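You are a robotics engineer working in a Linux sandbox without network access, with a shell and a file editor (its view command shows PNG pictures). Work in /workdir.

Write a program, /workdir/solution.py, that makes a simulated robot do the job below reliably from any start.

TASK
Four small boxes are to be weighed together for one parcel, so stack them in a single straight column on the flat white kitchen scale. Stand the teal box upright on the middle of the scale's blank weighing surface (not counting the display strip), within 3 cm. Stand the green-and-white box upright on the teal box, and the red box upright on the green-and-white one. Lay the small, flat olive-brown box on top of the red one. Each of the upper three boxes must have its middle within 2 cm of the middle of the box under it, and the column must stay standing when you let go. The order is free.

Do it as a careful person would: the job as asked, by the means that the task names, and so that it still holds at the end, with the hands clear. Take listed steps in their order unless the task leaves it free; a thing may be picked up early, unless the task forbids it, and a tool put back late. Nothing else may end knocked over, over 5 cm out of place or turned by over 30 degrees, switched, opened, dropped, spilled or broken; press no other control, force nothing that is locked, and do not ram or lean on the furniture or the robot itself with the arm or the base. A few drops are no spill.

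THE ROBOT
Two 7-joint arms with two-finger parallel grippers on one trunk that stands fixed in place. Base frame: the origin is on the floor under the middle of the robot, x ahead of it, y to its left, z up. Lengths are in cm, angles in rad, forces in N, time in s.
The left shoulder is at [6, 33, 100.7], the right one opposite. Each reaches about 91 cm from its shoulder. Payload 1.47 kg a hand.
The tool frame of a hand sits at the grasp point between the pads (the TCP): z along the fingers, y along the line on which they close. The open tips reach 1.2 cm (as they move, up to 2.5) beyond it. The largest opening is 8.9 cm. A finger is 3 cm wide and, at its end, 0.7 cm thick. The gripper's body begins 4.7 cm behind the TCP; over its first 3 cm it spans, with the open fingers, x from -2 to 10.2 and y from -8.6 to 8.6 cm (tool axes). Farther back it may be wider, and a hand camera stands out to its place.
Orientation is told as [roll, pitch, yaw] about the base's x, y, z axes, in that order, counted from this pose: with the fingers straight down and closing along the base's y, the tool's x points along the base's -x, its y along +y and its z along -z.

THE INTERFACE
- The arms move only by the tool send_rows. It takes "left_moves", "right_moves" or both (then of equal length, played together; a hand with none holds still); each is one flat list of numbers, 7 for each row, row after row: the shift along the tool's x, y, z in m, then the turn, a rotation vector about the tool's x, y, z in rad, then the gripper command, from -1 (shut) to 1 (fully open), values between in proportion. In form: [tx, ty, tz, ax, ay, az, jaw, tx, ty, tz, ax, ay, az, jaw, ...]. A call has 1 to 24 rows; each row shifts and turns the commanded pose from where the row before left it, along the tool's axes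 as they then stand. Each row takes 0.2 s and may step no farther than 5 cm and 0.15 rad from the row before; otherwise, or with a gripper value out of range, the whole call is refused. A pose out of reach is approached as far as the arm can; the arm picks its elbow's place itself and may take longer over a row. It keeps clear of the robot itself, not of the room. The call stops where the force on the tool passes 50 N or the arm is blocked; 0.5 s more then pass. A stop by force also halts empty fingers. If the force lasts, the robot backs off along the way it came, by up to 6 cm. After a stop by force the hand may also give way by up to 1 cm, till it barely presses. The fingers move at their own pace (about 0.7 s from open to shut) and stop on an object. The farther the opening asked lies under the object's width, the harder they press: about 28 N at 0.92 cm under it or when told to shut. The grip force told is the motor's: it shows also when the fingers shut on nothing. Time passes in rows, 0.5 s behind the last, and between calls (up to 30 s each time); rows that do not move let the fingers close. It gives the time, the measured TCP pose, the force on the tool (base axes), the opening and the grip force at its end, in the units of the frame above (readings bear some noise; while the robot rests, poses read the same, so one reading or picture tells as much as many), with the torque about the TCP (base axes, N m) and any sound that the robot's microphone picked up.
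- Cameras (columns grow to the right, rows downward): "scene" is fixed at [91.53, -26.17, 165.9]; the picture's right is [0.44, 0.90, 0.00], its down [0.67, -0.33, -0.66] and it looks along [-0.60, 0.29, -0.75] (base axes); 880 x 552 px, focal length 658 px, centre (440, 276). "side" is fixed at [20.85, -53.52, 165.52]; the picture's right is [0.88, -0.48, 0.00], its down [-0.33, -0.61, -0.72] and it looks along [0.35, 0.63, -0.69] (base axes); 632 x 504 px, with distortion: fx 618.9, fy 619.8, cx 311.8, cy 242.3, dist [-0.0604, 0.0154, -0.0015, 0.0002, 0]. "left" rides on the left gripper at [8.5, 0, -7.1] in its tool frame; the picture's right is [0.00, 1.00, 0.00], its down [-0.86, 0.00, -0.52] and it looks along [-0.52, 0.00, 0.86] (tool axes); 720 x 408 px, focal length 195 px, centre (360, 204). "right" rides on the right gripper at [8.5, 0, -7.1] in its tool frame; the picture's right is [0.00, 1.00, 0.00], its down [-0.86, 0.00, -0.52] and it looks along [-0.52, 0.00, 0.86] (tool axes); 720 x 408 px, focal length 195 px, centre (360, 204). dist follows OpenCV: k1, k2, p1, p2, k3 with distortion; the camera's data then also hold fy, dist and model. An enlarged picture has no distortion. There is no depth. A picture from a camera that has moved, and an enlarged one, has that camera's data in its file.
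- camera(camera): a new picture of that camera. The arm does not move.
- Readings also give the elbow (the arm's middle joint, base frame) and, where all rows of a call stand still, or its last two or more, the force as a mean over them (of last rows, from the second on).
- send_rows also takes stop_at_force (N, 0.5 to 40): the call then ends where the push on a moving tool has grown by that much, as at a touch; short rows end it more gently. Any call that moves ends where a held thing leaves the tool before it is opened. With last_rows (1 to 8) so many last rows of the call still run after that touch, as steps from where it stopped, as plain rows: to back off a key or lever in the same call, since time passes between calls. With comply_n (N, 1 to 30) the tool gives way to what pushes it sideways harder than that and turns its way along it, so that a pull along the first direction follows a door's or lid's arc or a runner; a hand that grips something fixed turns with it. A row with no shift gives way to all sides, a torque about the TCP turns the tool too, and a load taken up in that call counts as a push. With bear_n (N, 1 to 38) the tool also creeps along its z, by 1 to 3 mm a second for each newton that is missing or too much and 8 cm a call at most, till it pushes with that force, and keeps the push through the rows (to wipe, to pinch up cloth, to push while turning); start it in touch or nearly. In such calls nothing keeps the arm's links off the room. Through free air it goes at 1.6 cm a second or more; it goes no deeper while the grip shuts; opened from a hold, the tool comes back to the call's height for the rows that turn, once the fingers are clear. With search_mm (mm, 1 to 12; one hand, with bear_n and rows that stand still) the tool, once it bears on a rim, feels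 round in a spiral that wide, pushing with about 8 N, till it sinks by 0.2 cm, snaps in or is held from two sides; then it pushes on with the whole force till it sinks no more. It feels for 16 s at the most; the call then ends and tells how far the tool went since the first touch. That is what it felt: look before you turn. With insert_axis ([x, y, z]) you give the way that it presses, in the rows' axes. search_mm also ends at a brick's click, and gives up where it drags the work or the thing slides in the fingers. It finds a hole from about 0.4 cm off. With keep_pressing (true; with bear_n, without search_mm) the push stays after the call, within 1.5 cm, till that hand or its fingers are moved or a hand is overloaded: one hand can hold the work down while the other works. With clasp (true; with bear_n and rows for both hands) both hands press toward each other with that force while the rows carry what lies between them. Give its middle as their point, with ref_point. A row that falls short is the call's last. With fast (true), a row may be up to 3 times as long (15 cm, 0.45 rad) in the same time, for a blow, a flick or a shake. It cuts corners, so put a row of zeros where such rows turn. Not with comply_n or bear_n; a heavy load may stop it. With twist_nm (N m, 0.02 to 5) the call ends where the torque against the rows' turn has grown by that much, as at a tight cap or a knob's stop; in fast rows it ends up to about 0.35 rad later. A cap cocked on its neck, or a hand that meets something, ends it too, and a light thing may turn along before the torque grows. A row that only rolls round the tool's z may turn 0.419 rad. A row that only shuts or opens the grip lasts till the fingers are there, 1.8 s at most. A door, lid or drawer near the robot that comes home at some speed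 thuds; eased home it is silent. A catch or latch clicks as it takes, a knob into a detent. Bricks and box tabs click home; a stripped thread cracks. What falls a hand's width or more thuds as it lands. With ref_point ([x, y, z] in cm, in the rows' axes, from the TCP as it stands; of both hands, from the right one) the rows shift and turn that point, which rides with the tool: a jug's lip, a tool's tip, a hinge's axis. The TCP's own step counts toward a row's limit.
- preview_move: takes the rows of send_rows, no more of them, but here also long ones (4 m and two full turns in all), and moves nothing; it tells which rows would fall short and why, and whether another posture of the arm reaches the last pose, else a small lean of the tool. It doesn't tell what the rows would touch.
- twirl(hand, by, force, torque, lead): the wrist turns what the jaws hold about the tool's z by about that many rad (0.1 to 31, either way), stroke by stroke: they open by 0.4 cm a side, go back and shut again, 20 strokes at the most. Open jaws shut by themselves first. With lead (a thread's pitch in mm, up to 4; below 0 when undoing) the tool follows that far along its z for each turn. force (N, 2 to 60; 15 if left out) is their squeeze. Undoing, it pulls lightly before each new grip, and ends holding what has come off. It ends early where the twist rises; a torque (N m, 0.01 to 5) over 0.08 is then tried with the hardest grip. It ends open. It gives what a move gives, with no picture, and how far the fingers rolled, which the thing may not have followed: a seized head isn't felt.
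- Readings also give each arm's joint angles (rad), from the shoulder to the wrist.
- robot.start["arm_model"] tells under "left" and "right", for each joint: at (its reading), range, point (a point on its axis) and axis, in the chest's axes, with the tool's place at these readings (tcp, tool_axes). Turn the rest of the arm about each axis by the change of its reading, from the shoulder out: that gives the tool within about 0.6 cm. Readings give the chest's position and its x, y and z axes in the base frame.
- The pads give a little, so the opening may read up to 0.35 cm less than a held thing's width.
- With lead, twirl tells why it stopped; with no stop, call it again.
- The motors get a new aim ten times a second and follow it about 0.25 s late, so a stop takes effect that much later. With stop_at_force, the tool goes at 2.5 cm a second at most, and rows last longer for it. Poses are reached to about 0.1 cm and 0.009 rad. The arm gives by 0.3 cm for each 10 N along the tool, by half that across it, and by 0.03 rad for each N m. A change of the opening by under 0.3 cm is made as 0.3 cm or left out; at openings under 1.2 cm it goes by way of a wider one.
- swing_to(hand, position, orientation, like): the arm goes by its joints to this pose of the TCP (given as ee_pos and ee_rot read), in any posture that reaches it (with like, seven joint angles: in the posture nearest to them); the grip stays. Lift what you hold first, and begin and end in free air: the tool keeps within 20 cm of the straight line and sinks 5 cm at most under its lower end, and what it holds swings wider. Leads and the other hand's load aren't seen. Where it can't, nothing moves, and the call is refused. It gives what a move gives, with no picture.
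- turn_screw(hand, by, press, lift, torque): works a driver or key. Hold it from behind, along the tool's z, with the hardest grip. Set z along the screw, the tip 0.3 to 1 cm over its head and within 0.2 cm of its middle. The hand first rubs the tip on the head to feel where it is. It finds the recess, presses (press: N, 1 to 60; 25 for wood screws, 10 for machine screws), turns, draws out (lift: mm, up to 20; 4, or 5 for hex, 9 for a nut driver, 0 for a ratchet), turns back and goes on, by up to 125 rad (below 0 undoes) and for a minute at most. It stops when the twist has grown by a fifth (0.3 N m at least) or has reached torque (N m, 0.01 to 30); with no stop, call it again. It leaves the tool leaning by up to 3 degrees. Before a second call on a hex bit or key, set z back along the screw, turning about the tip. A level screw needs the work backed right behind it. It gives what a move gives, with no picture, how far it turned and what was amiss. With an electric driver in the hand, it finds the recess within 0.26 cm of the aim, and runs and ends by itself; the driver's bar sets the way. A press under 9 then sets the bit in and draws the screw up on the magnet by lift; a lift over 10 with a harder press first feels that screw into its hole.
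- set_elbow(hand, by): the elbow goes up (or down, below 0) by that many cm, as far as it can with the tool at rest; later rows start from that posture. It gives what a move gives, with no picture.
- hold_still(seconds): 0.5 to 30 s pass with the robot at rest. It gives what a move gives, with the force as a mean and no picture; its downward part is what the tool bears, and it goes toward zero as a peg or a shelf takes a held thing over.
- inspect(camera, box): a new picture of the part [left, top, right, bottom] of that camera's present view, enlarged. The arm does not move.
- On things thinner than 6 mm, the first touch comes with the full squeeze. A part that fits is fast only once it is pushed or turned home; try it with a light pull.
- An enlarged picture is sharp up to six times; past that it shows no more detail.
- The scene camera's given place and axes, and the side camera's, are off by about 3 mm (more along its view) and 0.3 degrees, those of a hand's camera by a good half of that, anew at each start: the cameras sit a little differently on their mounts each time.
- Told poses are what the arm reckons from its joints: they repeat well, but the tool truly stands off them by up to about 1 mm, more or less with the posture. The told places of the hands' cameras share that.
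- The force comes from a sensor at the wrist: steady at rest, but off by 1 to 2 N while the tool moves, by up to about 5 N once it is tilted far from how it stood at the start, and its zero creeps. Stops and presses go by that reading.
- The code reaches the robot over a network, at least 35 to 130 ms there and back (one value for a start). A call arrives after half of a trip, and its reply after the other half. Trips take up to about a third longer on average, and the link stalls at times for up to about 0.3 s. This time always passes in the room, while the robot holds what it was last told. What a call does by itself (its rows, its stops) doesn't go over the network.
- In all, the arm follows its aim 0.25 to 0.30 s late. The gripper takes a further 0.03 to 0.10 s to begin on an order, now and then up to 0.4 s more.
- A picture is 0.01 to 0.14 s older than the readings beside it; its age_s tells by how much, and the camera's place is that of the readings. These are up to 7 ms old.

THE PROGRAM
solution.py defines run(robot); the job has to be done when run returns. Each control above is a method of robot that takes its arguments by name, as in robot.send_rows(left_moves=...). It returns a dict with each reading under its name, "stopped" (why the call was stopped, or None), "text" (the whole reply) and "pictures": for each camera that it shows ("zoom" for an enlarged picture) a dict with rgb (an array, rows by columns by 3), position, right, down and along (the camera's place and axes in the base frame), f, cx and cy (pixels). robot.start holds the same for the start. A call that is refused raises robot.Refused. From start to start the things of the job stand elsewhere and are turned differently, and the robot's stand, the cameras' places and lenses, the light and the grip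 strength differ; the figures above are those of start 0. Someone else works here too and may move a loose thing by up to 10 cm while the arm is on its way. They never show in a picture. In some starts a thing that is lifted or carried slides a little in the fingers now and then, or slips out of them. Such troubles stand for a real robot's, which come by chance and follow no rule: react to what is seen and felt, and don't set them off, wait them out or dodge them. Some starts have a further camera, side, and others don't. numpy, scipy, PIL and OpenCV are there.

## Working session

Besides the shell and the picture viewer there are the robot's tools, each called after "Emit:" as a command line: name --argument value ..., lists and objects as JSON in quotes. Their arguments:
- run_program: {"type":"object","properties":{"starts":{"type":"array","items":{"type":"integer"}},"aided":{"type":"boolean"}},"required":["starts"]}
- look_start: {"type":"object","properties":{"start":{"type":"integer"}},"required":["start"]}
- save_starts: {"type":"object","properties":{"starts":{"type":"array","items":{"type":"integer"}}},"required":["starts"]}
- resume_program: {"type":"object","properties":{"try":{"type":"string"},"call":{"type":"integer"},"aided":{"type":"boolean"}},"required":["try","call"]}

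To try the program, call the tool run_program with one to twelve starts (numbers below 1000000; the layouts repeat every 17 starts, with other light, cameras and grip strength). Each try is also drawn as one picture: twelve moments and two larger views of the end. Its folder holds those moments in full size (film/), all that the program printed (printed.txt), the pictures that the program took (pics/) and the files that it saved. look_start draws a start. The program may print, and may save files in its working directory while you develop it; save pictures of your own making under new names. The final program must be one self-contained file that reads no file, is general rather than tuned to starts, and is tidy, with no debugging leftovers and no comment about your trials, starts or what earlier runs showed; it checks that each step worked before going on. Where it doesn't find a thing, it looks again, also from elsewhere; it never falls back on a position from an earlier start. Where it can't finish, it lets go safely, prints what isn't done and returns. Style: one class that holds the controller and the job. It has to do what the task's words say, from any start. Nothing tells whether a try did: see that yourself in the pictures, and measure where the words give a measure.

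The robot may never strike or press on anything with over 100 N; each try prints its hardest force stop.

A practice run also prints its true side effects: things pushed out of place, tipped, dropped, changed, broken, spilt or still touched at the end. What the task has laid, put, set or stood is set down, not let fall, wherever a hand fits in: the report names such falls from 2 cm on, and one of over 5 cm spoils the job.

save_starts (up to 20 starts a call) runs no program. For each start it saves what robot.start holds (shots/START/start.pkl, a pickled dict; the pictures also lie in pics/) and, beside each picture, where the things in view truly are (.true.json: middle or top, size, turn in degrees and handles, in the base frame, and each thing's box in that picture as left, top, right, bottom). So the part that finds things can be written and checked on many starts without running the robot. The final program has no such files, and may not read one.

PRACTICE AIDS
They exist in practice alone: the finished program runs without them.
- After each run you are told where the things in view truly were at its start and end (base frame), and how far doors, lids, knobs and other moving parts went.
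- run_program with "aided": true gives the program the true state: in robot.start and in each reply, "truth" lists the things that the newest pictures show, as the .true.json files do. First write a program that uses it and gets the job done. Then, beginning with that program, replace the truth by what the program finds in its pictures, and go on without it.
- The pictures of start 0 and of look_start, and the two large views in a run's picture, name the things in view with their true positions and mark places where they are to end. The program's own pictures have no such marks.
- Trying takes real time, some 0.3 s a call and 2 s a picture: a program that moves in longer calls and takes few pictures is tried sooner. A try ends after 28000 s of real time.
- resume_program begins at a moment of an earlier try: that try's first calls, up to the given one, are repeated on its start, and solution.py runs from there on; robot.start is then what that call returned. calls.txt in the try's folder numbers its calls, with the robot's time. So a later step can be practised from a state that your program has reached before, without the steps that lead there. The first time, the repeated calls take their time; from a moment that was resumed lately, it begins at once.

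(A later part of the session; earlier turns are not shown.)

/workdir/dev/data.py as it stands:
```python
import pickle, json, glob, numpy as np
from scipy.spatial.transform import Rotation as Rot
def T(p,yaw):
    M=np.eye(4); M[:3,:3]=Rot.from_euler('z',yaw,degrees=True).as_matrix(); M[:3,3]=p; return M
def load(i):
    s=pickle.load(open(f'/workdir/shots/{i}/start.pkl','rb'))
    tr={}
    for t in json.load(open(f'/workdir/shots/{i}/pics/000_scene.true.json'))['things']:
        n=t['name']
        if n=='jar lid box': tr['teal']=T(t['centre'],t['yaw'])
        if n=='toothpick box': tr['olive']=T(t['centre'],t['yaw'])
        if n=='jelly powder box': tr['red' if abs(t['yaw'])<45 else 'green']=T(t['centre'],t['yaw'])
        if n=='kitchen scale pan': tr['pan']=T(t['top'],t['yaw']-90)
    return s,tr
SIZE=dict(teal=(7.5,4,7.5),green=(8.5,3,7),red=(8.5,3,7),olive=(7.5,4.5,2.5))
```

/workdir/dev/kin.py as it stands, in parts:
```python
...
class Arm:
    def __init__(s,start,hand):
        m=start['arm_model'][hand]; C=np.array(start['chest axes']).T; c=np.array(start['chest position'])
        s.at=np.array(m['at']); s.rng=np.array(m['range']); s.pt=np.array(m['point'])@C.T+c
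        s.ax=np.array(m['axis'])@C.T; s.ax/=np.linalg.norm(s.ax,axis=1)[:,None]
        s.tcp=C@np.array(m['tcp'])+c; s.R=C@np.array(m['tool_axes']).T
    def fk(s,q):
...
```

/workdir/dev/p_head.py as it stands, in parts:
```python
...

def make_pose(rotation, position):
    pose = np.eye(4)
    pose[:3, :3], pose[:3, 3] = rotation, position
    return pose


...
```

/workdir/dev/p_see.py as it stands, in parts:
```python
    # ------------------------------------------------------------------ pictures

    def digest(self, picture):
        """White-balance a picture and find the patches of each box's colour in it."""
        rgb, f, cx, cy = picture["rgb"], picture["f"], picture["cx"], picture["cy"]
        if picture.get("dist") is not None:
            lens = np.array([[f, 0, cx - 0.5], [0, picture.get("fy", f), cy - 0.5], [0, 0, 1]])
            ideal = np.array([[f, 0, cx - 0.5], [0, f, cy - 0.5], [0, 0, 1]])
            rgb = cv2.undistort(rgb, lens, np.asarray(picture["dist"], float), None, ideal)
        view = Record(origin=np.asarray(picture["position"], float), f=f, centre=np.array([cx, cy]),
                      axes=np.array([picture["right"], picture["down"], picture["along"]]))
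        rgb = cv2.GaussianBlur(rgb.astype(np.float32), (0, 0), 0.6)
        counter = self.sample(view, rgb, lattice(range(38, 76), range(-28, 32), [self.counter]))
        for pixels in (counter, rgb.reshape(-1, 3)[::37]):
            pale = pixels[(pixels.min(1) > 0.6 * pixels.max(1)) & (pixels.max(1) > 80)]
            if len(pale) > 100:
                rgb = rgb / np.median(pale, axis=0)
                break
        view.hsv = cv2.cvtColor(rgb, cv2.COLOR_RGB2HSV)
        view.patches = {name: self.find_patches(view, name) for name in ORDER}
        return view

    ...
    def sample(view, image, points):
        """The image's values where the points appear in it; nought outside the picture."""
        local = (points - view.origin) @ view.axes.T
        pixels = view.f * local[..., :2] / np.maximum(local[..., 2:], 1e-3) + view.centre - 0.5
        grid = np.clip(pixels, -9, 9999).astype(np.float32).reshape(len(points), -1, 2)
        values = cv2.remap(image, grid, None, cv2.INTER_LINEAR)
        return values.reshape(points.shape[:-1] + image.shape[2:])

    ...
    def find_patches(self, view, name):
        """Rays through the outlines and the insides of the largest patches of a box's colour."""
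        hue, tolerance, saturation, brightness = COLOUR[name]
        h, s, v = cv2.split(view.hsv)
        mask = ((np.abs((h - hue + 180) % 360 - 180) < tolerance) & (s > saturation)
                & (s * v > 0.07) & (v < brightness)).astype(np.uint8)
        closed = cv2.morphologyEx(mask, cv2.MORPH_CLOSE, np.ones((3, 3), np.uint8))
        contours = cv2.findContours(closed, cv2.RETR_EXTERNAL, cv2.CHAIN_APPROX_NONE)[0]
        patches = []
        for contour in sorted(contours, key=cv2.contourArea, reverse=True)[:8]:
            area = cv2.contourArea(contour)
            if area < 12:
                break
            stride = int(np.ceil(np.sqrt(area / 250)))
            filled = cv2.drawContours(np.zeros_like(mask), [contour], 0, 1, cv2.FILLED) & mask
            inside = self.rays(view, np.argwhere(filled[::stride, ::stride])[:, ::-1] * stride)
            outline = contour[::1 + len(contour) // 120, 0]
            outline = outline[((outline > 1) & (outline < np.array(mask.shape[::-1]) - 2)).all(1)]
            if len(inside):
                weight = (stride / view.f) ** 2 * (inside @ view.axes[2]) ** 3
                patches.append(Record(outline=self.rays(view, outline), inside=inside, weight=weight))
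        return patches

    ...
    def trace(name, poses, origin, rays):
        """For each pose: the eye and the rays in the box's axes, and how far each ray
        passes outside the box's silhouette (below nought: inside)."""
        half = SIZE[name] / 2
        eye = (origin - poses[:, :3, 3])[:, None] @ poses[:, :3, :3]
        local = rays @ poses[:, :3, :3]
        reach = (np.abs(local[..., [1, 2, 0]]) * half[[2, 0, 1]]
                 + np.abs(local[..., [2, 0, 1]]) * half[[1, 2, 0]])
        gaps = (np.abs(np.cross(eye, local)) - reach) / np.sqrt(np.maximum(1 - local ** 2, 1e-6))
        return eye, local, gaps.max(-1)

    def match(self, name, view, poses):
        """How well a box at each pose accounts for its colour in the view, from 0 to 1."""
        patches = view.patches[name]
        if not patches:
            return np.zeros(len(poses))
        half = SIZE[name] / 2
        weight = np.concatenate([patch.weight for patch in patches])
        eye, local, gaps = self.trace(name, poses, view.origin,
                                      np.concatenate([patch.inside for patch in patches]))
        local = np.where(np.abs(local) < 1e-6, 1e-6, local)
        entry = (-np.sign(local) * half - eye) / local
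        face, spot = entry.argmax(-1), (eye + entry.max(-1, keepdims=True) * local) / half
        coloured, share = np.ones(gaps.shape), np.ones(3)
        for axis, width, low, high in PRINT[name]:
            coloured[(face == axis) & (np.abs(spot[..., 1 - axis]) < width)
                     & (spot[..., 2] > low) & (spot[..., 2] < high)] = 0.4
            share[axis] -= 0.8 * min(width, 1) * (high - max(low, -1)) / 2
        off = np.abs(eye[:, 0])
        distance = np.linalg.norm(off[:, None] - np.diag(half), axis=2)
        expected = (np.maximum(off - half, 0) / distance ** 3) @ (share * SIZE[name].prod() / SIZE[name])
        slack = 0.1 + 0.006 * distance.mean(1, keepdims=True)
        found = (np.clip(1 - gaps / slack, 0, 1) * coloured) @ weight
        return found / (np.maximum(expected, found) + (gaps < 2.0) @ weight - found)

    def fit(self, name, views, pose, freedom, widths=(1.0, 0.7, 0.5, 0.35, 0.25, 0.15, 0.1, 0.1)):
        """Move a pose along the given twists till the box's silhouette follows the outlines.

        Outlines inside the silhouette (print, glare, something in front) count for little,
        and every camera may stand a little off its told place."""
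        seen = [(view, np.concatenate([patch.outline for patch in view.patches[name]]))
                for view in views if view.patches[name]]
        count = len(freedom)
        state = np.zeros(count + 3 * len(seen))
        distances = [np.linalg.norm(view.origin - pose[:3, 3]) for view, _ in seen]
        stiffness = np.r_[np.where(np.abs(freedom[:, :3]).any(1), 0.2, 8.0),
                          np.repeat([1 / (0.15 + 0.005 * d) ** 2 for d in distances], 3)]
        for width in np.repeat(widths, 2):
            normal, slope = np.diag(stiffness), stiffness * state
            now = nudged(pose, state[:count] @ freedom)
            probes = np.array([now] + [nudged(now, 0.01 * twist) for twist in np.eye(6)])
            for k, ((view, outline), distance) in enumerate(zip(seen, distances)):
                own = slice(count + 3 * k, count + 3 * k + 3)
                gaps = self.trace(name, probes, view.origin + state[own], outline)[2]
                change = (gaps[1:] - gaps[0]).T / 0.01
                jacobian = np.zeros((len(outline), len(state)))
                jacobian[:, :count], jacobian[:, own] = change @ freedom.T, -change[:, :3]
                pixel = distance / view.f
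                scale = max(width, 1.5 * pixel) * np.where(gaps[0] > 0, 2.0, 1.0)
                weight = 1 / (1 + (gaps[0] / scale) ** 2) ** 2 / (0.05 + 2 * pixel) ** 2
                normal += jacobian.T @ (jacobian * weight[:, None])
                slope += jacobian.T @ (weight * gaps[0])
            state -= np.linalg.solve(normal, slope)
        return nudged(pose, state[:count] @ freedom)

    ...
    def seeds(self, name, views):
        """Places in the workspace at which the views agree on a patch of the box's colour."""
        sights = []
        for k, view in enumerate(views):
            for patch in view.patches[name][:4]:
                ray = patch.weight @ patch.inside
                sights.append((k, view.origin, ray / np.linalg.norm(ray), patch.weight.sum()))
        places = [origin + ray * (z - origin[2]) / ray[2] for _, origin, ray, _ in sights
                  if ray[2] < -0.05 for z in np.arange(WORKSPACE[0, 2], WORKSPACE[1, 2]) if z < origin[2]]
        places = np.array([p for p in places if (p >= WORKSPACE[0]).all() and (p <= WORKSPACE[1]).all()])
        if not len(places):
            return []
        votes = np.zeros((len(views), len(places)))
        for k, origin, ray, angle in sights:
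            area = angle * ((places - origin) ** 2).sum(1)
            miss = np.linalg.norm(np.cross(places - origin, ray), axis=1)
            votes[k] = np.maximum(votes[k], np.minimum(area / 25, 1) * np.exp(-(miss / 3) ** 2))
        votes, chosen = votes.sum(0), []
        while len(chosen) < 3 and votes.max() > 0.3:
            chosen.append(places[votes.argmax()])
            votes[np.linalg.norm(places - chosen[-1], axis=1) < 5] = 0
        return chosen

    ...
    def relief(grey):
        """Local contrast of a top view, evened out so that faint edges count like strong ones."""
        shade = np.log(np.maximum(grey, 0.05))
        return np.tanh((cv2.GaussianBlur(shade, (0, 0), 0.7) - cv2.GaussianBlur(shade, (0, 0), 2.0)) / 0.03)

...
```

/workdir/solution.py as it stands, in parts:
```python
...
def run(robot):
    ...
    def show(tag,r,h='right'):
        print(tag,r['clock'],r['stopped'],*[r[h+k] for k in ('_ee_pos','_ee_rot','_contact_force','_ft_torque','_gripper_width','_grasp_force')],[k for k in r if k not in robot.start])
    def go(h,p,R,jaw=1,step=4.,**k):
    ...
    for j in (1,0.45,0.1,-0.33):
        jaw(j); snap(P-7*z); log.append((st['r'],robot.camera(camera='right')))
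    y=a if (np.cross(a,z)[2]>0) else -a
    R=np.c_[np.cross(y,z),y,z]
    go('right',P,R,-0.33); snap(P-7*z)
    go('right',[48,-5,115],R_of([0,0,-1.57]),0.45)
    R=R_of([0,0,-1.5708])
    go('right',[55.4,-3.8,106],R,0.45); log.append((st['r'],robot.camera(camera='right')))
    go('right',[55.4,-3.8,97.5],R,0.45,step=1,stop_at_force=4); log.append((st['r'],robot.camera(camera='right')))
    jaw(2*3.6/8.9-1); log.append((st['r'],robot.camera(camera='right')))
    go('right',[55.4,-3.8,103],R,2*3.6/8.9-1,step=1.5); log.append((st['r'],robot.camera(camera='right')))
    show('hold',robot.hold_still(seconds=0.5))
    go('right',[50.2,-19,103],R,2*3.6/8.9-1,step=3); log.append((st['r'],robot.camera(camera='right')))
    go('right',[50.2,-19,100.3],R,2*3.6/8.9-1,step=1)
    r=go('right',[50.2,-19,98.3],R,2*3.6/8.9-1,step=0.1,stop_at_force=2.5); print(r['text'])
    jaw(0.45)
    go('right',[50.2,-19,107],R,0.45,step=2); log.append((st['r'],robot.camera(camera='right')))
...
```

```bash
cd /workdir; cat > dev/src.py <<'E'
"""Stack four small boxes in one column on the kitchen scale.

Lengths are in cm, angles in rad, poses are 4 x 4 matrices in the base frame.
A box's own axes are x along its length, y through its thickness and z toward its top.

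The boxes are found by fitting cuboids to patches of their colours, the scale by matching
its top view. Each move is planned from what was last seen: which arm, how far the hand
leans to gain reach, and whether the box must first be stood up or brought nearer.
"""
import itertools
from types import SimpleNamespace as Record

import cv2
import numpy as np
from scipy.spatial.transform import Rotation

ORDER = ("teal", "green", "red", "olive")
SIZE = {"teal": np.array([7.5, 4.0, 7.5]), "green": np.array([8.5, 3.0, 7.0]),
        "red": np.array([8.5, 3.0, 7.0]), "olive": np.array([7.5, 4.5, 2.5])}
# Hue and its tolerance in degrees, least saturation, greatest brightness (the counter's is 1).
COLOUR = {"teal": (179, 20, 0.17, 1.3), "green": (108, 26, 0.17, 1.5),
          "red": (345, 10, 0.22, 1.5), "olive": (48, 7.5, 0.27, 1.0)}
# Print that is not in the box's colour: the face's axis, then the patch's half width,
# lower edge and upper edge as shares of the face's half size.
PRINT = {"teal": [(0, 0.72, -0.85, -0.25), (1, 0.45, -0.8, -0.05)],
         "green": [(0, 0.7, -0.85, -0.3), (1, 1.1, -0.85, 0.6)],
         "red": [(0, 0.7, -0.85, -0.3), (1, 1.1, -1.1, -0.6)],
         "olive": [(0, 0.7, -0.85, 0.1)]}
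# The scale about the middle of its blank surface, x toward the display.
SCALE = Record(height=1.8, back=-9.2, front=12.8, half_width=8.5, corner=1.8,
               display=(9.2, -3.0, 11.6, 3.0), button=(10.4, 5.5, 1.0))
# The part of the room that is searched for the things: lowest and highest corner.
WORKSPACE = np.array([[22.0, -48.0, 84.0], [92.0, 62.0, 125.0]])
# Utensils hang over the left of the counter: the arms keep out of all beyond this corner.
RACK = np.array([35.0, 31.0, 139.5])

HANDS = ("left", "right")
FULL_OPENING = 8.9
WIDEST_GRIP = 7.6
SQUEEZE = 0.6          # how far the jaws are asked to close under a box's width
PALM = 4.7             # from the TCP back to the gripper's body
CLUTTER_HEIGHT = 7.5   # hand and load travel at least this far over the counter
TRAVEL_MARGIN = 2.5    # and this far from the boxes
MOST_MOVES = 30

X, Y, Z = np.eye(3)
TOOL_AT_ZERO = np.diag([-1.0, 1.0, -1.0])     # the tool's axes at roll = pitch = yaw = 0
CAMERA_AHEAD = np.diag([1.0, -1.0, -1.0])     # fingers down, hand camera toward +x


def turn(axis, angle):
    return Rotation.from_rotvec(np.asarray(axis) * angle).as_matrix()


def make_pose(rotation, position):
    pose = np.eye(4)
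    pose[:3, :3], pose[:3, 3] = rotation, position
    return pose


def apply(pose, points):
    return np.asarray(points) @ pose[:3, :3].T + pose[:3, 3]


def shifted(pose, shift):
    return make_pose(pose[:3, :3], pose[:3, 3] + shift)


def nudged(pose, twist):
    """The pose shifted by twist[:3] and turned by twist[3:] about its own origin."""
    return make_pose(turn(twist[3:], 1.0) @ pose[:3, :3], pose[:3, 3] + twist[:3])


def twist_between(start, end):
    return np.r_[end[:3, 3] - start[:3, 3], Rotation.from_matrix(end[:3, :3] @ start[:3, :3].T).as_rotvec()]


def differ(a, b, distance, angle):
    twist = twist_between(a, b)
    return np.linalg.norm(twist[:3]) > distance or np.linalg.norm(twist[3:]) > angle


def unit(vectors):
    return vectors / np.maximum(np.linalg.norm(vectors, axis=-1, keepdims=True), 1e-9)


def wrap(angle):
    return (angle + np.pi) % (2 * np.pi) - np.pi


def lattice(*axes):
    return np.array(list(itertools.product(*axes)), float)


def half_height(name, pose):
    return np.abs(pose[2, :3]) @ SIZE[name] / 2


def up_axis(pose):
    """The box's own axis, with its sign, that points most nearly up."""
    k = np.abs(pose[2, :3]).argmax()
    return np.eye(3)[k] * np.sign(pose[2, k])


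def levelled(pose):
    up = pose[:3, :3] @ up_axis(pose)
    return nudged(pose, np.r_[0, 0, 0, unit(np.cross(up, Z)) * np.arccos(min(up[2], 1))])


def block_distance(points, pose, half):
    """Distance of points from a cuboid, below nought inside it."""
    excess = np.abs((points - pose[:3, 3]) @ pose[:3, :3]) - half
    return np.linalg.norm(np.maximum(excess, 0), axis=-1) + np.minimum(excess.max(-1), 0)


# The ways in which a box can rest: upright, on its top, on either end, on either broad face.
RESTS = [np.eye(3), turn(X, np.pi), turn(Y, np.pi / 2), turn(Y, -np.pi / 2),
         turn(X, np.pi / 2), turn(X, -np.pi / 2)]
# The twists along which a fit may move a box.
FREE = np.eye(6)
LEVEL = FREE[[0, 1, 2, 5]]
ON_LEVEL = FREE[[0, 1, 5]]


class Stacker:
    """Drives the robot and does the job. A step that cannot go on raises RuntimeError."""

    def __init__(self, robot):
        self.robot = robot
        self.readings = robot.start
        self.fixed_cameras = [camera for camera in robot.start["pictures"] if camera not in HANDS]
        self.arms = {hand: self.measure_arm(hand) for hand in HANDS}
        self.aim = {hand: self.tcp(hand) for hand in HANDS}
        self.opening = {hand: FULL_OPENING for hand in HANDS}
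        self.counter = WORKSPACE[0, 2] + 6     # a rough height until the boxes have shown it
        self.counter_weight = 0.0
        self.scale = None                      # pose of the middle of the blank surface
        self.boxes = {}                        # name: pose, as last seen
        self.unseen = set(ORDER)
        self.unsettled = set()                 # boxes that may have fallen, till seen from near
        self.load = None                       # the held box: hand, name, pose in the tool, width
        self.column_yaw = None
        self.footholds = []                    # points that are known to lie on the counter
        self.clearing = None                   # map of the distance to the nearest clutter
        self.snags = []                        # unseen things that the fingers have met

E
cat >> dev/src.py <<'E'
    # ------------------------------------------------------------------ pictures

    def photograph(self, camera, around=None):
        """A new view; that of a fixed camera is enlarged about a point if one is given."""
        if around is None or camera in HANDS:
            return self.digest(self.robot.camera(camera=camera)["pictures"][camera])
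        whole = self.robot.start["pictures"][camera]
        local = np.array([whole["right"], whole["down"], whole["along"]]) @ (around - whole["position"])
        middle = whole["f"] * local[:2] / local[2] + [whole["cx"], whole["cy"]]
        size = np.array(whole["rgb"].shape[1::-1])
        half = np.minimum(size / size[1] * 16 * whole["f"] / local[2], size / 2)
        middle = np.clip(middle, half, size - half)
        box = [int(edge) for edge in np.r_[middle - half, middle + half]]
        return self.digest(self.robot.inspect(camera=camera, box=box)["pictures"]["zoom"])

    def digest(self, picture):
        """White-balance a picture and find the patches of each box's colour in it."""
        rgb, f, cx, cy = picture["rgb"], picture["f"], picture["cx"], picture["cy"]
        if picture.get("dist") is not None:
            lens = np.array([[f, 0, cx - 0.5], [0, picture.get("fy", f), cy - 0.5], [0, 0, 1]])
            ideal = np.array([[f, 0, cx - 0.5], [0, f, cy - 0.5], [0, 0, 1]])
            rgb = cv2.undistort(rgb, lens, np.asarray(picture["dist"], float), None, ideal)
        view = Record(origin=np.asarray(picture["position"], float), f=f, centre=np.array([cx, cy]),
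                      axes=np.array([picture["right"], picture["down"], picture["along"]]))
        rgb = cv2.GaussianBlur(rgb.astype(np.float32), (0, 0), 0.6)
        counter = self.sample(view, rgb, lattice(range(38, 76), range(-28, 32), [self.counter]))
        for pixels in (counter, rgb.reshape(-1, 3)[::37]):
            pale = pixels[(pixels.min(1) > 0.6 * pixels.max(1)) & (pixels.max(1) > 80)]
            if len(pale) > 100:
                rgb = rgb / np.median(pale, axis=0)
                break
        view.hsv = cv2.cvtColor(rgb, cv2.COLOR_RGB2HSV)
        view.patches = {name: self.find_patches(view, name) for name in ORDER}
        return view

    @staticmethod
    def sample(view, image, points):
        """The image's values where the points appear in it; nought outside the picture."""
        local = (points - view.origin) @ view.axes.T
        pixels = view.f * local[..., :2] / np.maximum(local[..., 2:], 1e-3) + view.centre - 0.5
        grid = np.clip(pixels, -9, 9999).astype(np.float32).reshape(len(points), -1, 2)
        values = cv2.remap(image, grid, None, cv2.INTER_LINEAR)
        return values.reshape(points.shape[:-1] + image.shape[2:])

    @staticmethod
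    def rays(view, pixels):
        return unit(np.c_[(pixels + 0.5 - view.centre) / view.f, np.ones(len(pixels))]) @ view.axes

    def find_patches(self, view, name):
        """Rays through the outlines and the insides of the largest patches of a box's colour."""
        hue, tolerance, saturation, brightness = COLOUR[name]
        h, s, v = cv2.split(view.hsv)
        mask = ((np.abs((h - hue + 180) % 360 - 180) < tolerance) & (s > saturation)
                & (s * v > 0.07) & (v < brightness)).astype(np.uint8)
        closed = cv2.morphologyEx(mask, cv2.MORPH_CLOSE, np.ones((3, 3), np.uint8))
        contours = cv2.findContours(closed, cv2.RETR_EXTERNAL, cv2.CHAIN_APPROX_NONE)[0]
        patches = []
        for contour in sorted(contours, key=cv2.contourArea, reverse=True)[:8]:
            area = cv2.contourArea(contour)
            if area < 12:
                break
            stride = int(np.ceil(np.sqrt(area / 250)))
            filled = cv2.drawContours(np.zeros_like(mask), [contour], 0, 1, cv2.FILLED) & mask
            inside = self.rays(view, np.argwhere(filled[::stride, ::stride])[:, ::-1] * stride)
            outline = contour[::max(stride // 2, 1), 0]
            outline = outline[((outline > 1) & (outline < np.array(mask.shape[::-1]) - 2)).all(1)]
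            if len(inside):
                weight = (stride / view.f) ** 2 * (inside @ view.axes[2]) ** 3
                patches.append(Record(outline=self.rays(view, outline), inside=inside, weight=weight))
        return patches

    # ------------------------------------------------------------------ finding the boxes

    @staticmethod
    def trace(name, poses, origin, rays):
        """For each pose: the eye and the rays in the box's axes, and how far each ray
        passes outside the box's silhouette (below nought: inside)."""
        half = SIZE[name] / 2
        eye = (origin - poses[:, :3, 3])[:, None] @ poses[:, :3, :3]
        local = rays @ poses[:, :3, :3]
        reach = (np.abs(local[..., [1, 2, 0]]) * half[[2, 0, 1]]
                 + np.abs(local[..., [2, 0, 1]]) * half[[1, 2, 0]])
        gaps = (np.abs(np.cross(eye, local)) - reach) / np.sqrt(np.maximum(1 - local ** 2, 1e-6))
        return eye, local, gaps.max(-1)

    def match(self, name, view, poses, covered=False):
        """How well a box at each pose accounts for its colour in the view, from 0 to 1."""
        patches = view.patches[name]
        if not patches:
            return np.zeros(len(poses))
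        half = SIZE[name] / 2
        weight = np.concatenate([patch.weight for patch in patches])
        eye, local, gaps = self.trace(name, poses, view.origin,
                                      np.concatenate([patch.inside for patch in patches]))
        local = np.where(np.abs(local) < 1e-6, 1e-6, local)
        entry = (-np.sign(local) * half - eye) / local
        face, spot = entry.argmax(-1), (eye + entry.max(-1, keepdims=True) * local) / half
        coloured, share = np.ones(gaps.shape), np.array([1, 1, 0.1 if covered else 1.0])
        for axis, width, low, high in PRINT[name]:
            coloured[(face == axis) & (np.abs(spot[..., 1 - axis]) < width)
                     & (spot[..., 2] > low) & (spot[..., 2] < high)] = 0.4
            share[axis] -= 0.8 * min(width, 1) * (high - max(low, -1)) / 2
        off = np.abs(eye[:, 0])
        distance = np.linalg.norm(off[:, None] - np.diag(half), axis=2)
        expected = (np.maximum(off - half, 0) / distance ** 3) @ (share * SIZE[name].prod() / SIZE[name])
        slack = 0.1 + 0.006 * distance.mean(1, keepdims=True)
        found = (np.clip(1 - gaps / slack, 0, 1) * coloured) @ weight
        return found / (np.maximum(expected, found) + (gaps < 2.0) @ weight - found + 1e-9)

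    def fit(self, name, views, pose, freedom):
        """Move a pose along the given twists till the box's silhouette follows the outlines.

        Outlines inside the silhouette (print, glare, something in front) count for little,
        and every camera may stand a little off its told place."""
        seen = [(view, np.concatenate([patch.outline for patch in view.patches[name]]))
                for view in views if view.patches[name]]
        count = len(freedom)
        state = np.zeros(count + 3 * len(seen))
        distances = [np.linalg.norm(view.origin - pose[:3, 3]) for view, _ in seen]
        stiffness = np.r_[np.where(np.abs(freedom[:, :3]).any(1), 0.2, 8.0),
                          np.repeat([1 / (0.15 + 0.005 * d) ** 2 for d in distances], 3)]
        for width in np.geomspace(1.0, 0.08, 16):
            normal, slope = np.diag(stiffness), stiffness * state
            now = nudged(pose, state[:count] @ freedom)
            probes = np.array([now] + [nudged(now, 0.01 * twist) for twist in FREE])
            for k, ((view, outline), distance) in enumerate(zip(seen, distances)):
                own = slice(count + 3 * k, count + 3 * k + 3)
                gaps = self.trace(name, probes, view.origin + state[own], outline)[2]
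                change = (gaps[1:] - gaps[0]).T / 0.01
                jacobian = np.zeros((len(outline), len(state)))
                jacobian[:, :count], jacobian[:, own] = change @ freedom.T, -change[:, :3]
                pixel = distance / view.f
                scale = max(width, 1.5 * pixel) * np.where(gaps[0] > 0, 2.0, 1.0)
                weight = 1 / (1 + (gaps[0] / scale) ** 2) ** 2 / (0.05 + 2 * pixel) ** 2
                normal += jacobian.T @ (jacobian * weight[:, None])
                slope += jacobian.T @ (weight * gaps[0])
            state -= np.linalg.solve(normal, slope)
        return nudged(pose, state[:count] @ freedom)

    def judge(self, name, views, pose, covered=False):
        """A pose with its best match in any view, and its matches summed by the views' sharpness."""
        matches = np.array([self.match(name, view, pose[None], covered)[0] for view in views])
        sharpness = [min(view.f / np.linalg.norm(view.origin - pose[:3, 3]) / 12, 1) for view in views]
        return Record(pose=pose, best=matches.max(), total=matches @ sharpness)

    def seeds(self, name, views):
        """Places in the workspace at which the views agree on a patch of the box's colour."""
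        sights = [(k, view.origin, unit(patch.weight @ patch.inside), patch.weight.sum())
                  for k, view in enumerate(views) for patch in view.patches[name][:4]]
        places = [origin + ray * (z - origin[2]) / ray[2] for _, origin, ray, _ in sights
                  for z in np.arange(*WORKSPACE[:, 2]) if ray[2] < -0.05 and z < origin[2]]
        places = np.array([p for p in places if (p >= WORKSPACE[0]).all() and (p <= WORKSPACE[1]).all()])
        if not len(places):
            return []
        votes = np.zeros((len(views), len(places)))
        for k, origin, ray, angle in sights:
            area = angle * ((places - origin) ** 2).sum(1)
            miss = np.linalg.norm(np.cross(places - origin, ray), axis=1)
            votes[k] = np.maximum(votes[k], np.minimum(area / 25, 1) * np.exp(-(miss / 3) ** 2))
        votes, chosen = votes.sum(0) - 0.003 * np.abs(places[:, 2] - self.counter - 3), []
        while len(chosen) < 3 and votes.max() > 0.3:
            chosen.append(places[votes.argmax()])
            votes[np.linalg.norm(places - chosen[-1], axis=1) < 5] = 0
        return chosen

    def supports(self, name, point):
        """The heights of what a box over this point could rest on."""
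        heights = [self.counter]
        for pose, half in self.blocks(without=name):
            if block_distance(np.r_[point[:2], pose[2, 3]], pose, half) < 0.5:
                heights.append(pose[2, 3] + np.abs(pose[2, :3]) @ half)
        return np.array(heights)

    def settle(self, name, views, pose):
        """Fit a level box, and put it down on what lies just under it."""
        pose = self.fit(name, views, pose, LEVEL)
        drops = self.supports(name, pose[:3, 3]) + half_height(name, pose) - pose[2, 3]
        drop = drops[np.abs(drops).argmin()]
        if self.counter_weight and drop > -1.3:
            pose = self.fit(name, views, shifted(pose, drop * Z), ON_LEVEL)
        return pose

    def search(self, name, views, rests=RESTS):
        """Look for a box anywhere in the workspace, on any of its faces."""
        options = []
        for place, rest in itertools.product(self.seeds(name, views), rests):
            yaws = np.arange(0, np.pi if abs(rest[2, 2]) > 0.5 else 2 * np.pi, np.pi / 8)
            poses = np.array([make_pose(turn(Z, yaw) @ rest, place - drop * Z)
                              for yaw in yaws for drop in (0, 1.5)])
            scores = sum(self.match(name, view, poses) for view in views)
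            options.append((scores.max(), poses[scores.argmax()]))
        options.sort(key=lambda option: -option[0])
        found = [self.judge(name, views, self.settle(name, views, pose)) for _, pose in options[:6]]
        favour = 1.0 if name in self.unsettled else 1.12
        return max(found, key=lambda f: f.total * (favour if f.pose[2, 2] > 0.9 else 1), default=None)

    def update_box(self, name, views):
        """Bring a box's pose up to date; it is looked for afresh in case it has been moved."""
        known, kept = self.boxes.get(name), None
        if known is not None:
            covered = bool(self.resting_on(name))
            kept = self.judge(name, views, self.fit(name, views, known, ON_LEVEL), covered)
        found = self.search(name, views)
        margin = 1.0 if name in self.unsettled else 1.25
        if found and found.best > 0.45 and (kept is None or found.total > margin * kept.total):
            if kept is None or name in self.unsettled or differ(found.pose, known, 1.5, np.pi):
                kept = found
        if kept is None or kept.best < 0.2:
            self.unseen.add(name)
            return
        self.unseen.discard(name)
        # Where the hand has set a box down is known better than the cameras can tell.
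        stacked = name in ORDER[:self.levels_built()]
        if kept is found or (kept.best > 0.4 and (not stacked or differ(kept.pose, known, 0.8, 0.15))):
            self.boxes[name] = kept.pose

    def gauge_counter(self, name, views, weight):
        """Improve the counter's height by the foot of a box that stands on it."""
        pose = self.fit(name, views, self.boxes[name], LEVEL)
        rise = pose[2, 3] - half_height(name, pose) - self.counter
        if abs(rise) < 1.0 and abs(pose[2, 3] - self.boxes[name][2, 3] - rise) < 0.01:
            self.counter_weight += weight
            self.raise_counter(rise * weight / self.counter_weight)
            self.boxes[name] = self.fit(name, views, self.boxes[name], ON_LEVEL)

    def raise_counter(self, rise):
        self.counter += rise
        self.scale = shifted(self.scale, rise * Z)
        self.boxes = {name: shifted(pose, rise * Z) for name, pose in self.boxes.items()}

    def held_pose(self, view, hand, name, expected):
        """Where a box lies between the fingers, in the tool's axes; None if it is not seen there."""
        tool = self.tcp(hand)
        x, y, z = tool[:3, :3].T
        slides = np.array([np.r_[x, 0, 0, 0], np.r_[z, 0, 0, 0], np.r_[0, 0, 0, y]])
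        starts = np.array([nudged(tool @ expected, step @ slides)
                           for step in lattice(range(-3, 4), range(-1, 4), np.arange(-3, 4) * 0.2)])
        best = starts[self.match(name, view, starts).argmax()]
        near, far = (self.judge(name, [view], self.fit(name, [view], start, slides))
                     for start in (tool @ expected, best))
        found = far if far.best > near.best + 0.05 else near
        return np.linalg.inv(tool) @ found.pose if found.best > 0.3 else None

    # ------------------------------------------------------------------ finding the scale

    @staticmethod
    def relief(grey):
        """Local contrast of a top view, evened out so that faint edges count like strong ones."""
        shade = np.log(np.maximum(grey, 0.05))
        return np.tanh((cv2.GaussianBlur(shade, (0, 0), 0.7) - cv2.GaussianBlur(shade, (0, 0), 2.0)) / 0.03)

    def scale_template(self, yaw, cell):
        gx, gy = np.meshgrid(*[np.arange(-48, 49) * cell] * 2, indexing="ij")
        x, y = gx * np.cos(yaw) + gy * np.sin(yaw), gy * np.cos(yaw) - gx * np.sin(yaw)
        dx = np.maximum(x - SCALE.front, SCALE.back - x) + SCALE.corner
        dy = np.abs(y) - SCALE.half_width + SCALE.corner
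        grey = np.where(np.hypot(np.maximum(dx, 0), np.maximum(dy, 0)) < SCALE.corner, 1.0, 0.85)
        x0, y0, x1, y1 = SCALE.display
        grey[(x > x0) & (x < x1) & (y > y0) & (y < y1)] = 0.7
        grey[np.hypot(x - SCALE.button[0], y - SCALE.button[1]) < SCALE.button[2]] = 0.3
        strip = (x > x0 - 1) & (x < x1 + 0.5) & (np.abs(y) < SCALE.half_width - 1)
        template = self.relief(grey) * np.where(strip, 2, 1)
        return (template / np.abs(template).sum()).astype(np.float32)

    @staticmethod
    def plane(height, cell):
        xs, ys = (np.arange(low, high, cell) for low, high in WORKSPACE.T[:2])
        return np.stack(np.meshgrid(xs, ys, [height], indexing="ij"), -1)[:, :, 0]

    def update_scale(self, views):
        """Match the scale's outline, display and button in top views of the counter."""
        cell = 1 / 3
        grid = self.plane(self.counter + SCALE.height, cell)
        reliefs = []
        for view in views:
            _, s, v = cv2.split(self.sample(view, view.hsv, grid))
            usable = cv2.erode(((v > 0) & (s < 0.3)).astype(np.uint8), np.ones((3, 3)))
            reliefs.append(cv2.copyMakeBorder(self.relief(v) * usable, *[48] * 4, cv2.BORDER_CONSTANT))

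        def best(yaws):
            options = []
            for yaw in yaws:
                response = cv2.matchTemplate(sum(reliefs), self.scale_template(yaw, cell), cv2.TM_CCORR)
                options.append((response.max(), yaw, np.unravel_index(response.argmax(), response.shape)))
            return max(options)

        yaw = best(np.radians(np.arange(0, 360, 5)))[1]
        _, yaw, (i, j) = best(yaw + np.radians(np.arange(-3, 4)))
        template = self.scale_template(yaw, cell)
        support = [(relief[i:i + 97, j:j + 97] * template).sum() for relief in reliefs]
        if max(support) > 0.33:
            self.scale = make_pose(turn(Z, yaw), grid[i, j])

    def map_clutter(self, views):
        """Note how far each place on the counter lies from the nearest thing that is not a box."""
        grid = self.plane(self.counter, 0.5)
        odd = seen = 0
        for view in views:
            _, s, v = cv2.split(self.sample(view, view.hsv, grid))
            marks = (s > 0.16) | (v < 0.55) | (v < 0.8 * cv2.blur(v, (5, 5)))
            valid = v > 0
            for name, pose in self.boxes.items():
                rays = unit(grid - view.origin).reshape(-1, 3)
                valid &= self.trace(name, pose[None], view.origin, rays)[2].reshape(v.shape) > 1.0
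            odd = odd + (cv2.dilate((marks & valid).astype(np.uint8), np.ones((3, 3))) & valid)
            seen = seen + valid
        self.clearing = 0.5 * cv2.distanceTransform((odd <= 0.6 * seen).astype(np.uint8), cv2.DIST_L2, 3)

    def clutter_distance(self, points):
        cells = np.round((points[:, :2] - WORKSPACE[0, :2]) / 0.5).astype(int)
        return self.clearing[tuple(np.clip(cells, 0, np.array(self.clearing.shape) - 1).T)]

    # ------------------------------------------------------------------ keeping track

    def look(self, hands, around=None):
        """Take new pictures and bring the boxes and the scale up to date."""
        views = [self.photograph(camera, around) for camera in list(hands) + self.fixed_cameras]
        self.take_in(views)
        return views

    def take_in(self, views):
        if not self.counter_weight:
            self.find_counter(views)
        if self.counter_weight:
            self.update_scale(views)
        for name in ORDER:
            if not self.load or name != self.load.name:
                self.update_box(name, views)

    def find_counter(self, views):
        found = {name: self.search(name, views, RESTS[:1]) for name in ORDER}
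        feet = [f.pose[2, 3] - SIZE[name][2] / 2 for name, f in found.items() if f and f.best > 0.45]
        if len(feet) >= 2:
            self.counter, self.counter_weight = float(np.median(feet)), 0.3

    def survey(self, views, needed):
        """Make sure of the scale and the needed boxes, looking from other places if need be."""
        lookouts = [("right", (40, -12)), ("left", (40, 14)), ("right", (54, -28)),
                    ("left", (56, 12)), ("right", (54, -4)), ("left", (38, 38))]
        for hand, place in lookouts + [(None, None)]:
            missing = sorted(self.unseen & set(needed)) + ["scale"] * (self.scale is None)
            if not missing:
                return views
            if hand is None:
                raise RuntimeError("not found: " + ", ".join(missing))
            print("Looking from elsewhere for:", ", ".join(missing))
            if self.watch_from(hand, place):
                views = [view for view in views if view.f < 300][-2:] + self.look([hand])
                self.take_in(views)

    def watch_from(self, hand, place):
        """Bring a hand's camera over a place, as high as the room and the arm allow."""
        self.park(self.other(hand))
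        for height, heading in itertools.product((26, 20, 14), np.radians([120, -120, 0])):
            toward = np.asarray(place) - self.arms[hand].shoulder[:2]
            rotation = turn(Z, np.arctan2(toward[1], toward[0]) + heading) @ turn(Y, -0.4) @ CAMERA_AHEAD
            tool = self.above(hand, make_pose(rotation, [*place, self.counter + height]))
            if np.isfinite(self.strain(hand, tool[None])[0]) and self.travel(hand, tool):
                return True
        return False

    def resting_on(self, name):
        """The other boxes that lie on this one."""
        return self.in_the_way(name, self.boxes[name], 0.0, above_only=True)

    def in_the_way(self, name, pose, margin, above_only=False):
        """The boxes, other than the named one, that take up the room at or over a pose of it."""
        found = []
        for other, where in self.boxes.items():
            floor = pose[2, 3] + 1 if above_only else pose[2, 3] - half_height(name, pose)
            if other == name or (self.load and other == self.load.name) or where[2, 3] < floor:
                continue
            points = apply(where, lattice(*[np.linspace(-0.45, 0.45, 5)] * 3) * SIZE[other])
            points[:, 2] = pose[2, 3]
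            if block_distance(points, pose, SIZE[name] / 2).min() < margin:
                found.append(other)
        return found

    def place_in_column(self, name, yaw=None):
        """The pose that a box is to have, going by the scale or the box under it."""
        level = ORDER.index(name)
        if level == 0:
            return make_pose(turn(Z, self.column_yaw if yaw is None else yaw),
                             self.scale[:3, 3] + SIZE[name][2] / 2 * Z)
        below = ORDER[level - 1]
        return shifted(levelled(self.boxes[below]), (SIZE[below][2] + SIZE[name][2]) / 2 * Z)

    def levels_built(self):
        """How many boxes, from the scale up, stand as they should."""
        for level, name in enumerate(ORDER):
            if self.scale is None or name not in self.boxes or (self.load and self.load.name == name):
                return level
            pose, goal = self.boxes[name], self.place_in_column(name, 0.0)
            off = (pose[:3, 3] - goal[:3, 3]) @ goal[:3, :3]
            centred = np.hypot(*off[:2]) < 2.0 if level == 0 else abs(off[0]) < 1.4 and abs(off[1]) < 0.9
            if not (centred and abs(off[2]) < 1.2 and pose[2, 2] > 0.98):
                return level
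        return len(ORDER)

    # ------------------------------------------------------------------ reach and room

    def measure_arm(self, hand):
        start = self.robot.start
        model = start["arm_model"][hand]
        points, axis = np.array(model["point"]), np.array(model["tool_axes"])[2]
        back = np.array(model["tcp"]) - points[5]
        return Record(shoulder=start["chest position"] + points[1] @ np.array(start["chest axes"]),
                      upper=np.linalg.norm(points[3] - points[1]), fore=np.linalg.norm(points[4] - points[3]),
                      depth=back @ axis, offset=np.linalg.norm(np.cross(back, axis)))

    def posture(self, hand, tools):
        """The wrist and the elbow for each tool pose, the arm's stretch and the last joint's angle."""
        arm, fingers = self.arms[hand], tools[:, :3, 2]
        flange = tools[:, :3, 3] - arm.depth * fingers
        inward = unit(np.cross(fingers, np.cross(arm.shoulder - flange, fingers)))
        wrist = flange + arm.offset * inward
        length = np.linalg.norm(wrist - arm.shoulder, axis=1, keepdims=True)
        line = unit(wrist - arm.shoulder)
        along = np.minimum((length ** 2 + arm.upper ** 2 - arm.fore ** 2) / (2 * length), arm.upper)
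        elbow = (arm.shoulder + line * along
                 + unit(Z - line * line[:, 2:]) * np.sqrt(np.maximum(arm.upper ** 2 - along ** 2, 0)))
        return Record(flange=flange, wrist=wrist, elbow=elbow, stretch=length[:, 0] / (arm.upper + arm.fore),
                      roll=np.arccos(np.clip(-(inward * tools[:, :3, 0]).sum(1), -1, 1)))

    def strain(self, hand, tools):
        """What each tool pose costs the arm; infinite if out of reach or among the utensils."""
        arm = self.posture(hand, tools)
        joints = np.stack([arm.flange, arm.wrist, (arm.wrist + arm.elbow) / 2 + 4 * Z], 1)
        headroom = np.linalg.norm(np.maximum(RACK - joints, 0), axis=2).min(1) - 5.5
        cost = 12 * np.maximum(arm.stretch - 0.9, 0) + 6 * np.maximum(0.5 - arm.stretch, 0) + (arm.roll / 3) ** 4
        possible = (arm.stretch < 0.985) & (arm.stretch > 0.33) & (arm.roll < 2.75) & (headroom > 0)
        return np.where(possible, cost, np.inf)

    @staticmethod
    def finger_reach(opening):
        return np.interp(opening, [3.0, 4.9, 6.5, 8.9], [2.5, 2.3, 1.95, 1.2])

    def hand_spheres(self, opening):
        """Balls (x, y, z, radius) in the tool's axes that fill out the hand, the fingertips first."""
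        tip, pad, knuckle = self.finger_reach(opening), opening / 2, 4.6 + 0.36 * opening
        half = [(x, pad + 0.4, tip - 0.4, 0.45) for x in (-1.2, 1.2)]
        half += [(x, pad + 0.75, tip - back, 0.75) for x in (-0.9, 0.9) for back in (1.7, 3.2)]
        half += [(0, pad + 0.9, tip - 4.5, 1.1), (0, (pad + 0.9 + knuckle) / 2, tip - 6, 1.1),
                 (0, knuckle, tip - 7.5, 1.1), (0, 3, -6.9, 2.3), (0, 2, -10.5, 3.3), (0, 1.3, -14, 4)]
        middle = [(0, 0, -6.9, 2.3), (-4.3, 0, -10, 2.4), (9.2, 0, -8.3, 2), (6, 0, -10.5, 1),
                  (0, 0, -18, 4.2), (0, 0, -23, 5.5)]
        return np.array([(x, side * y, z, r) for x, y, z, r in half for side in (-1, 1)] + middle)

    def outline(self, hand, tools, opening, load=None):
        """Centres (one set for each tool pose) and radii of balls round hand, load and forearm."""
        spheres = self.hand_spheres(opening)
        if load:
            points = apply(load.pose, lattice(*[(-0.5, 0, 0.5)] * 3) * SIZE[load.name])
            spheres = np.r_[spheres, np.c_[points, np.zeros(len(points))]]
        centres = spheres[:, :3] @ tools[:, :3, :3].transpose(0, 2, 1) + tools[:, None, :3, 3]
        arm = self.posture(hand, tools)
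        forearm = np.stack([arm.wrist + share * (arm.elbow - arm.wrist) for share in (0, 0.2, 0.4, 0.6)], 1)
        return np.concatenate([centres, forearm], 1), np.r_[spheres[:, 3], [6.5] * 4]

    def blocks(self, without=None, boxes=None):
        """The known things on the counter, each as a cuboid's pose and half size."""
        held = self.load.name if self.load else None
        found = [(pose, SIZE[name] / 2) for name, pose in (self.boxes if boxes is None else boxes).items()
                 if name not in (without, held)]
        if self.scale is not None:
            middle = apply(self.scale, [(SCALE.front + SCALE.back) / 2, 0, -SCALE.height / 2])
            found.append((make_pose(self.scale[:3, :3], middle),
                          np.array([(SCALE.front - SCALE.back) / 2, SCALE.half_width, SCALE.height / 2])))
        return found

    @staticmethod
    def room(centres, radii, blocks):
        """For each set of balls, its least distance from the cuboids."""
        gaps = [(block_distance(centres, pose, half) - radii).min(-1) for pose, half in blocks]
        return np.min(gaps + [np.full(centres.shape[:-2], np.inf)], axis=0)

    def travel_heights(self, hand, tools, opening, load, blocks):
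        """For each tool pose, the least height at which hand and load are free to move about."""
        centres, radii = self.outline(hand, tools, opening, load)
        floor = self.counter + CLUTTER_HEIGHT - (centres[..., 2] - radii).min(1)
        rises = floor[:, None] + np.arange(0, 36, 0.5)
        raised = centres[:, None] + rises[..., None, None] * Z
        blocked = self.room(raised, radii, blocks) < TRAVEL_MARGIN
        steps = np.where(blocked.any(1), blocked.shape[1] - blocked[:, ::-1].argmax(1), 0)
        return tools[:, 2, 3] + floor + 0.5 * steps

    def above(self, hand, tool, opening=None, load=None, blocks=None):
        """The lowest pose at or straight over this one from which the hand may travel."""
        height = self.travel_heights(hand, tool[None], opening or self.opening[hand], load,
                                     self.blocks() if blocks is None else blocks)[0]
        return shifted(tool, max(height - tool[2, 3], 0) * Z)

    def route(self, hand, start, end, opening, load):
        """A way between two poses: an arc about the shoulder that rises over what is in the way."""
        shoulder = self.arms[hand].shoulder

        def polar(pose):
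            x, y = pose[:2, 3] - shoulder[:2]
            heading, roll, lean = Rotation.from_matrix(pose[:3, :3] @ CAMERA_AHEAD).as_euler("ZXY")
            return np.array([np.arctan2(y, x), np.hypot(x, y), wrap(heading - np.arctan2(y, x)), roll, lean])

        first, last = polar(start), polar(end)
        extent = np.abs(last - first) @ [max(first[1], last[1]), 1, 10, 10, 10]
        shares = np.linspace(0, 1, int(extent / 2) + 2)
        options = []
        for pull, slope in itertools.product((0, 8, 16, 24) if extent > 12 else (0,), (0.8, 4.0)):
            bearing, radius, heading, roll, lean = (first + shares[:, None] * (last - first)).T
            radius = np.maximum(radius - pull * np.sin(np.pi * shares), np.minimum(radius, 30))
            tools = np.tile(np.eye(4), (len(shares), 1, 1))
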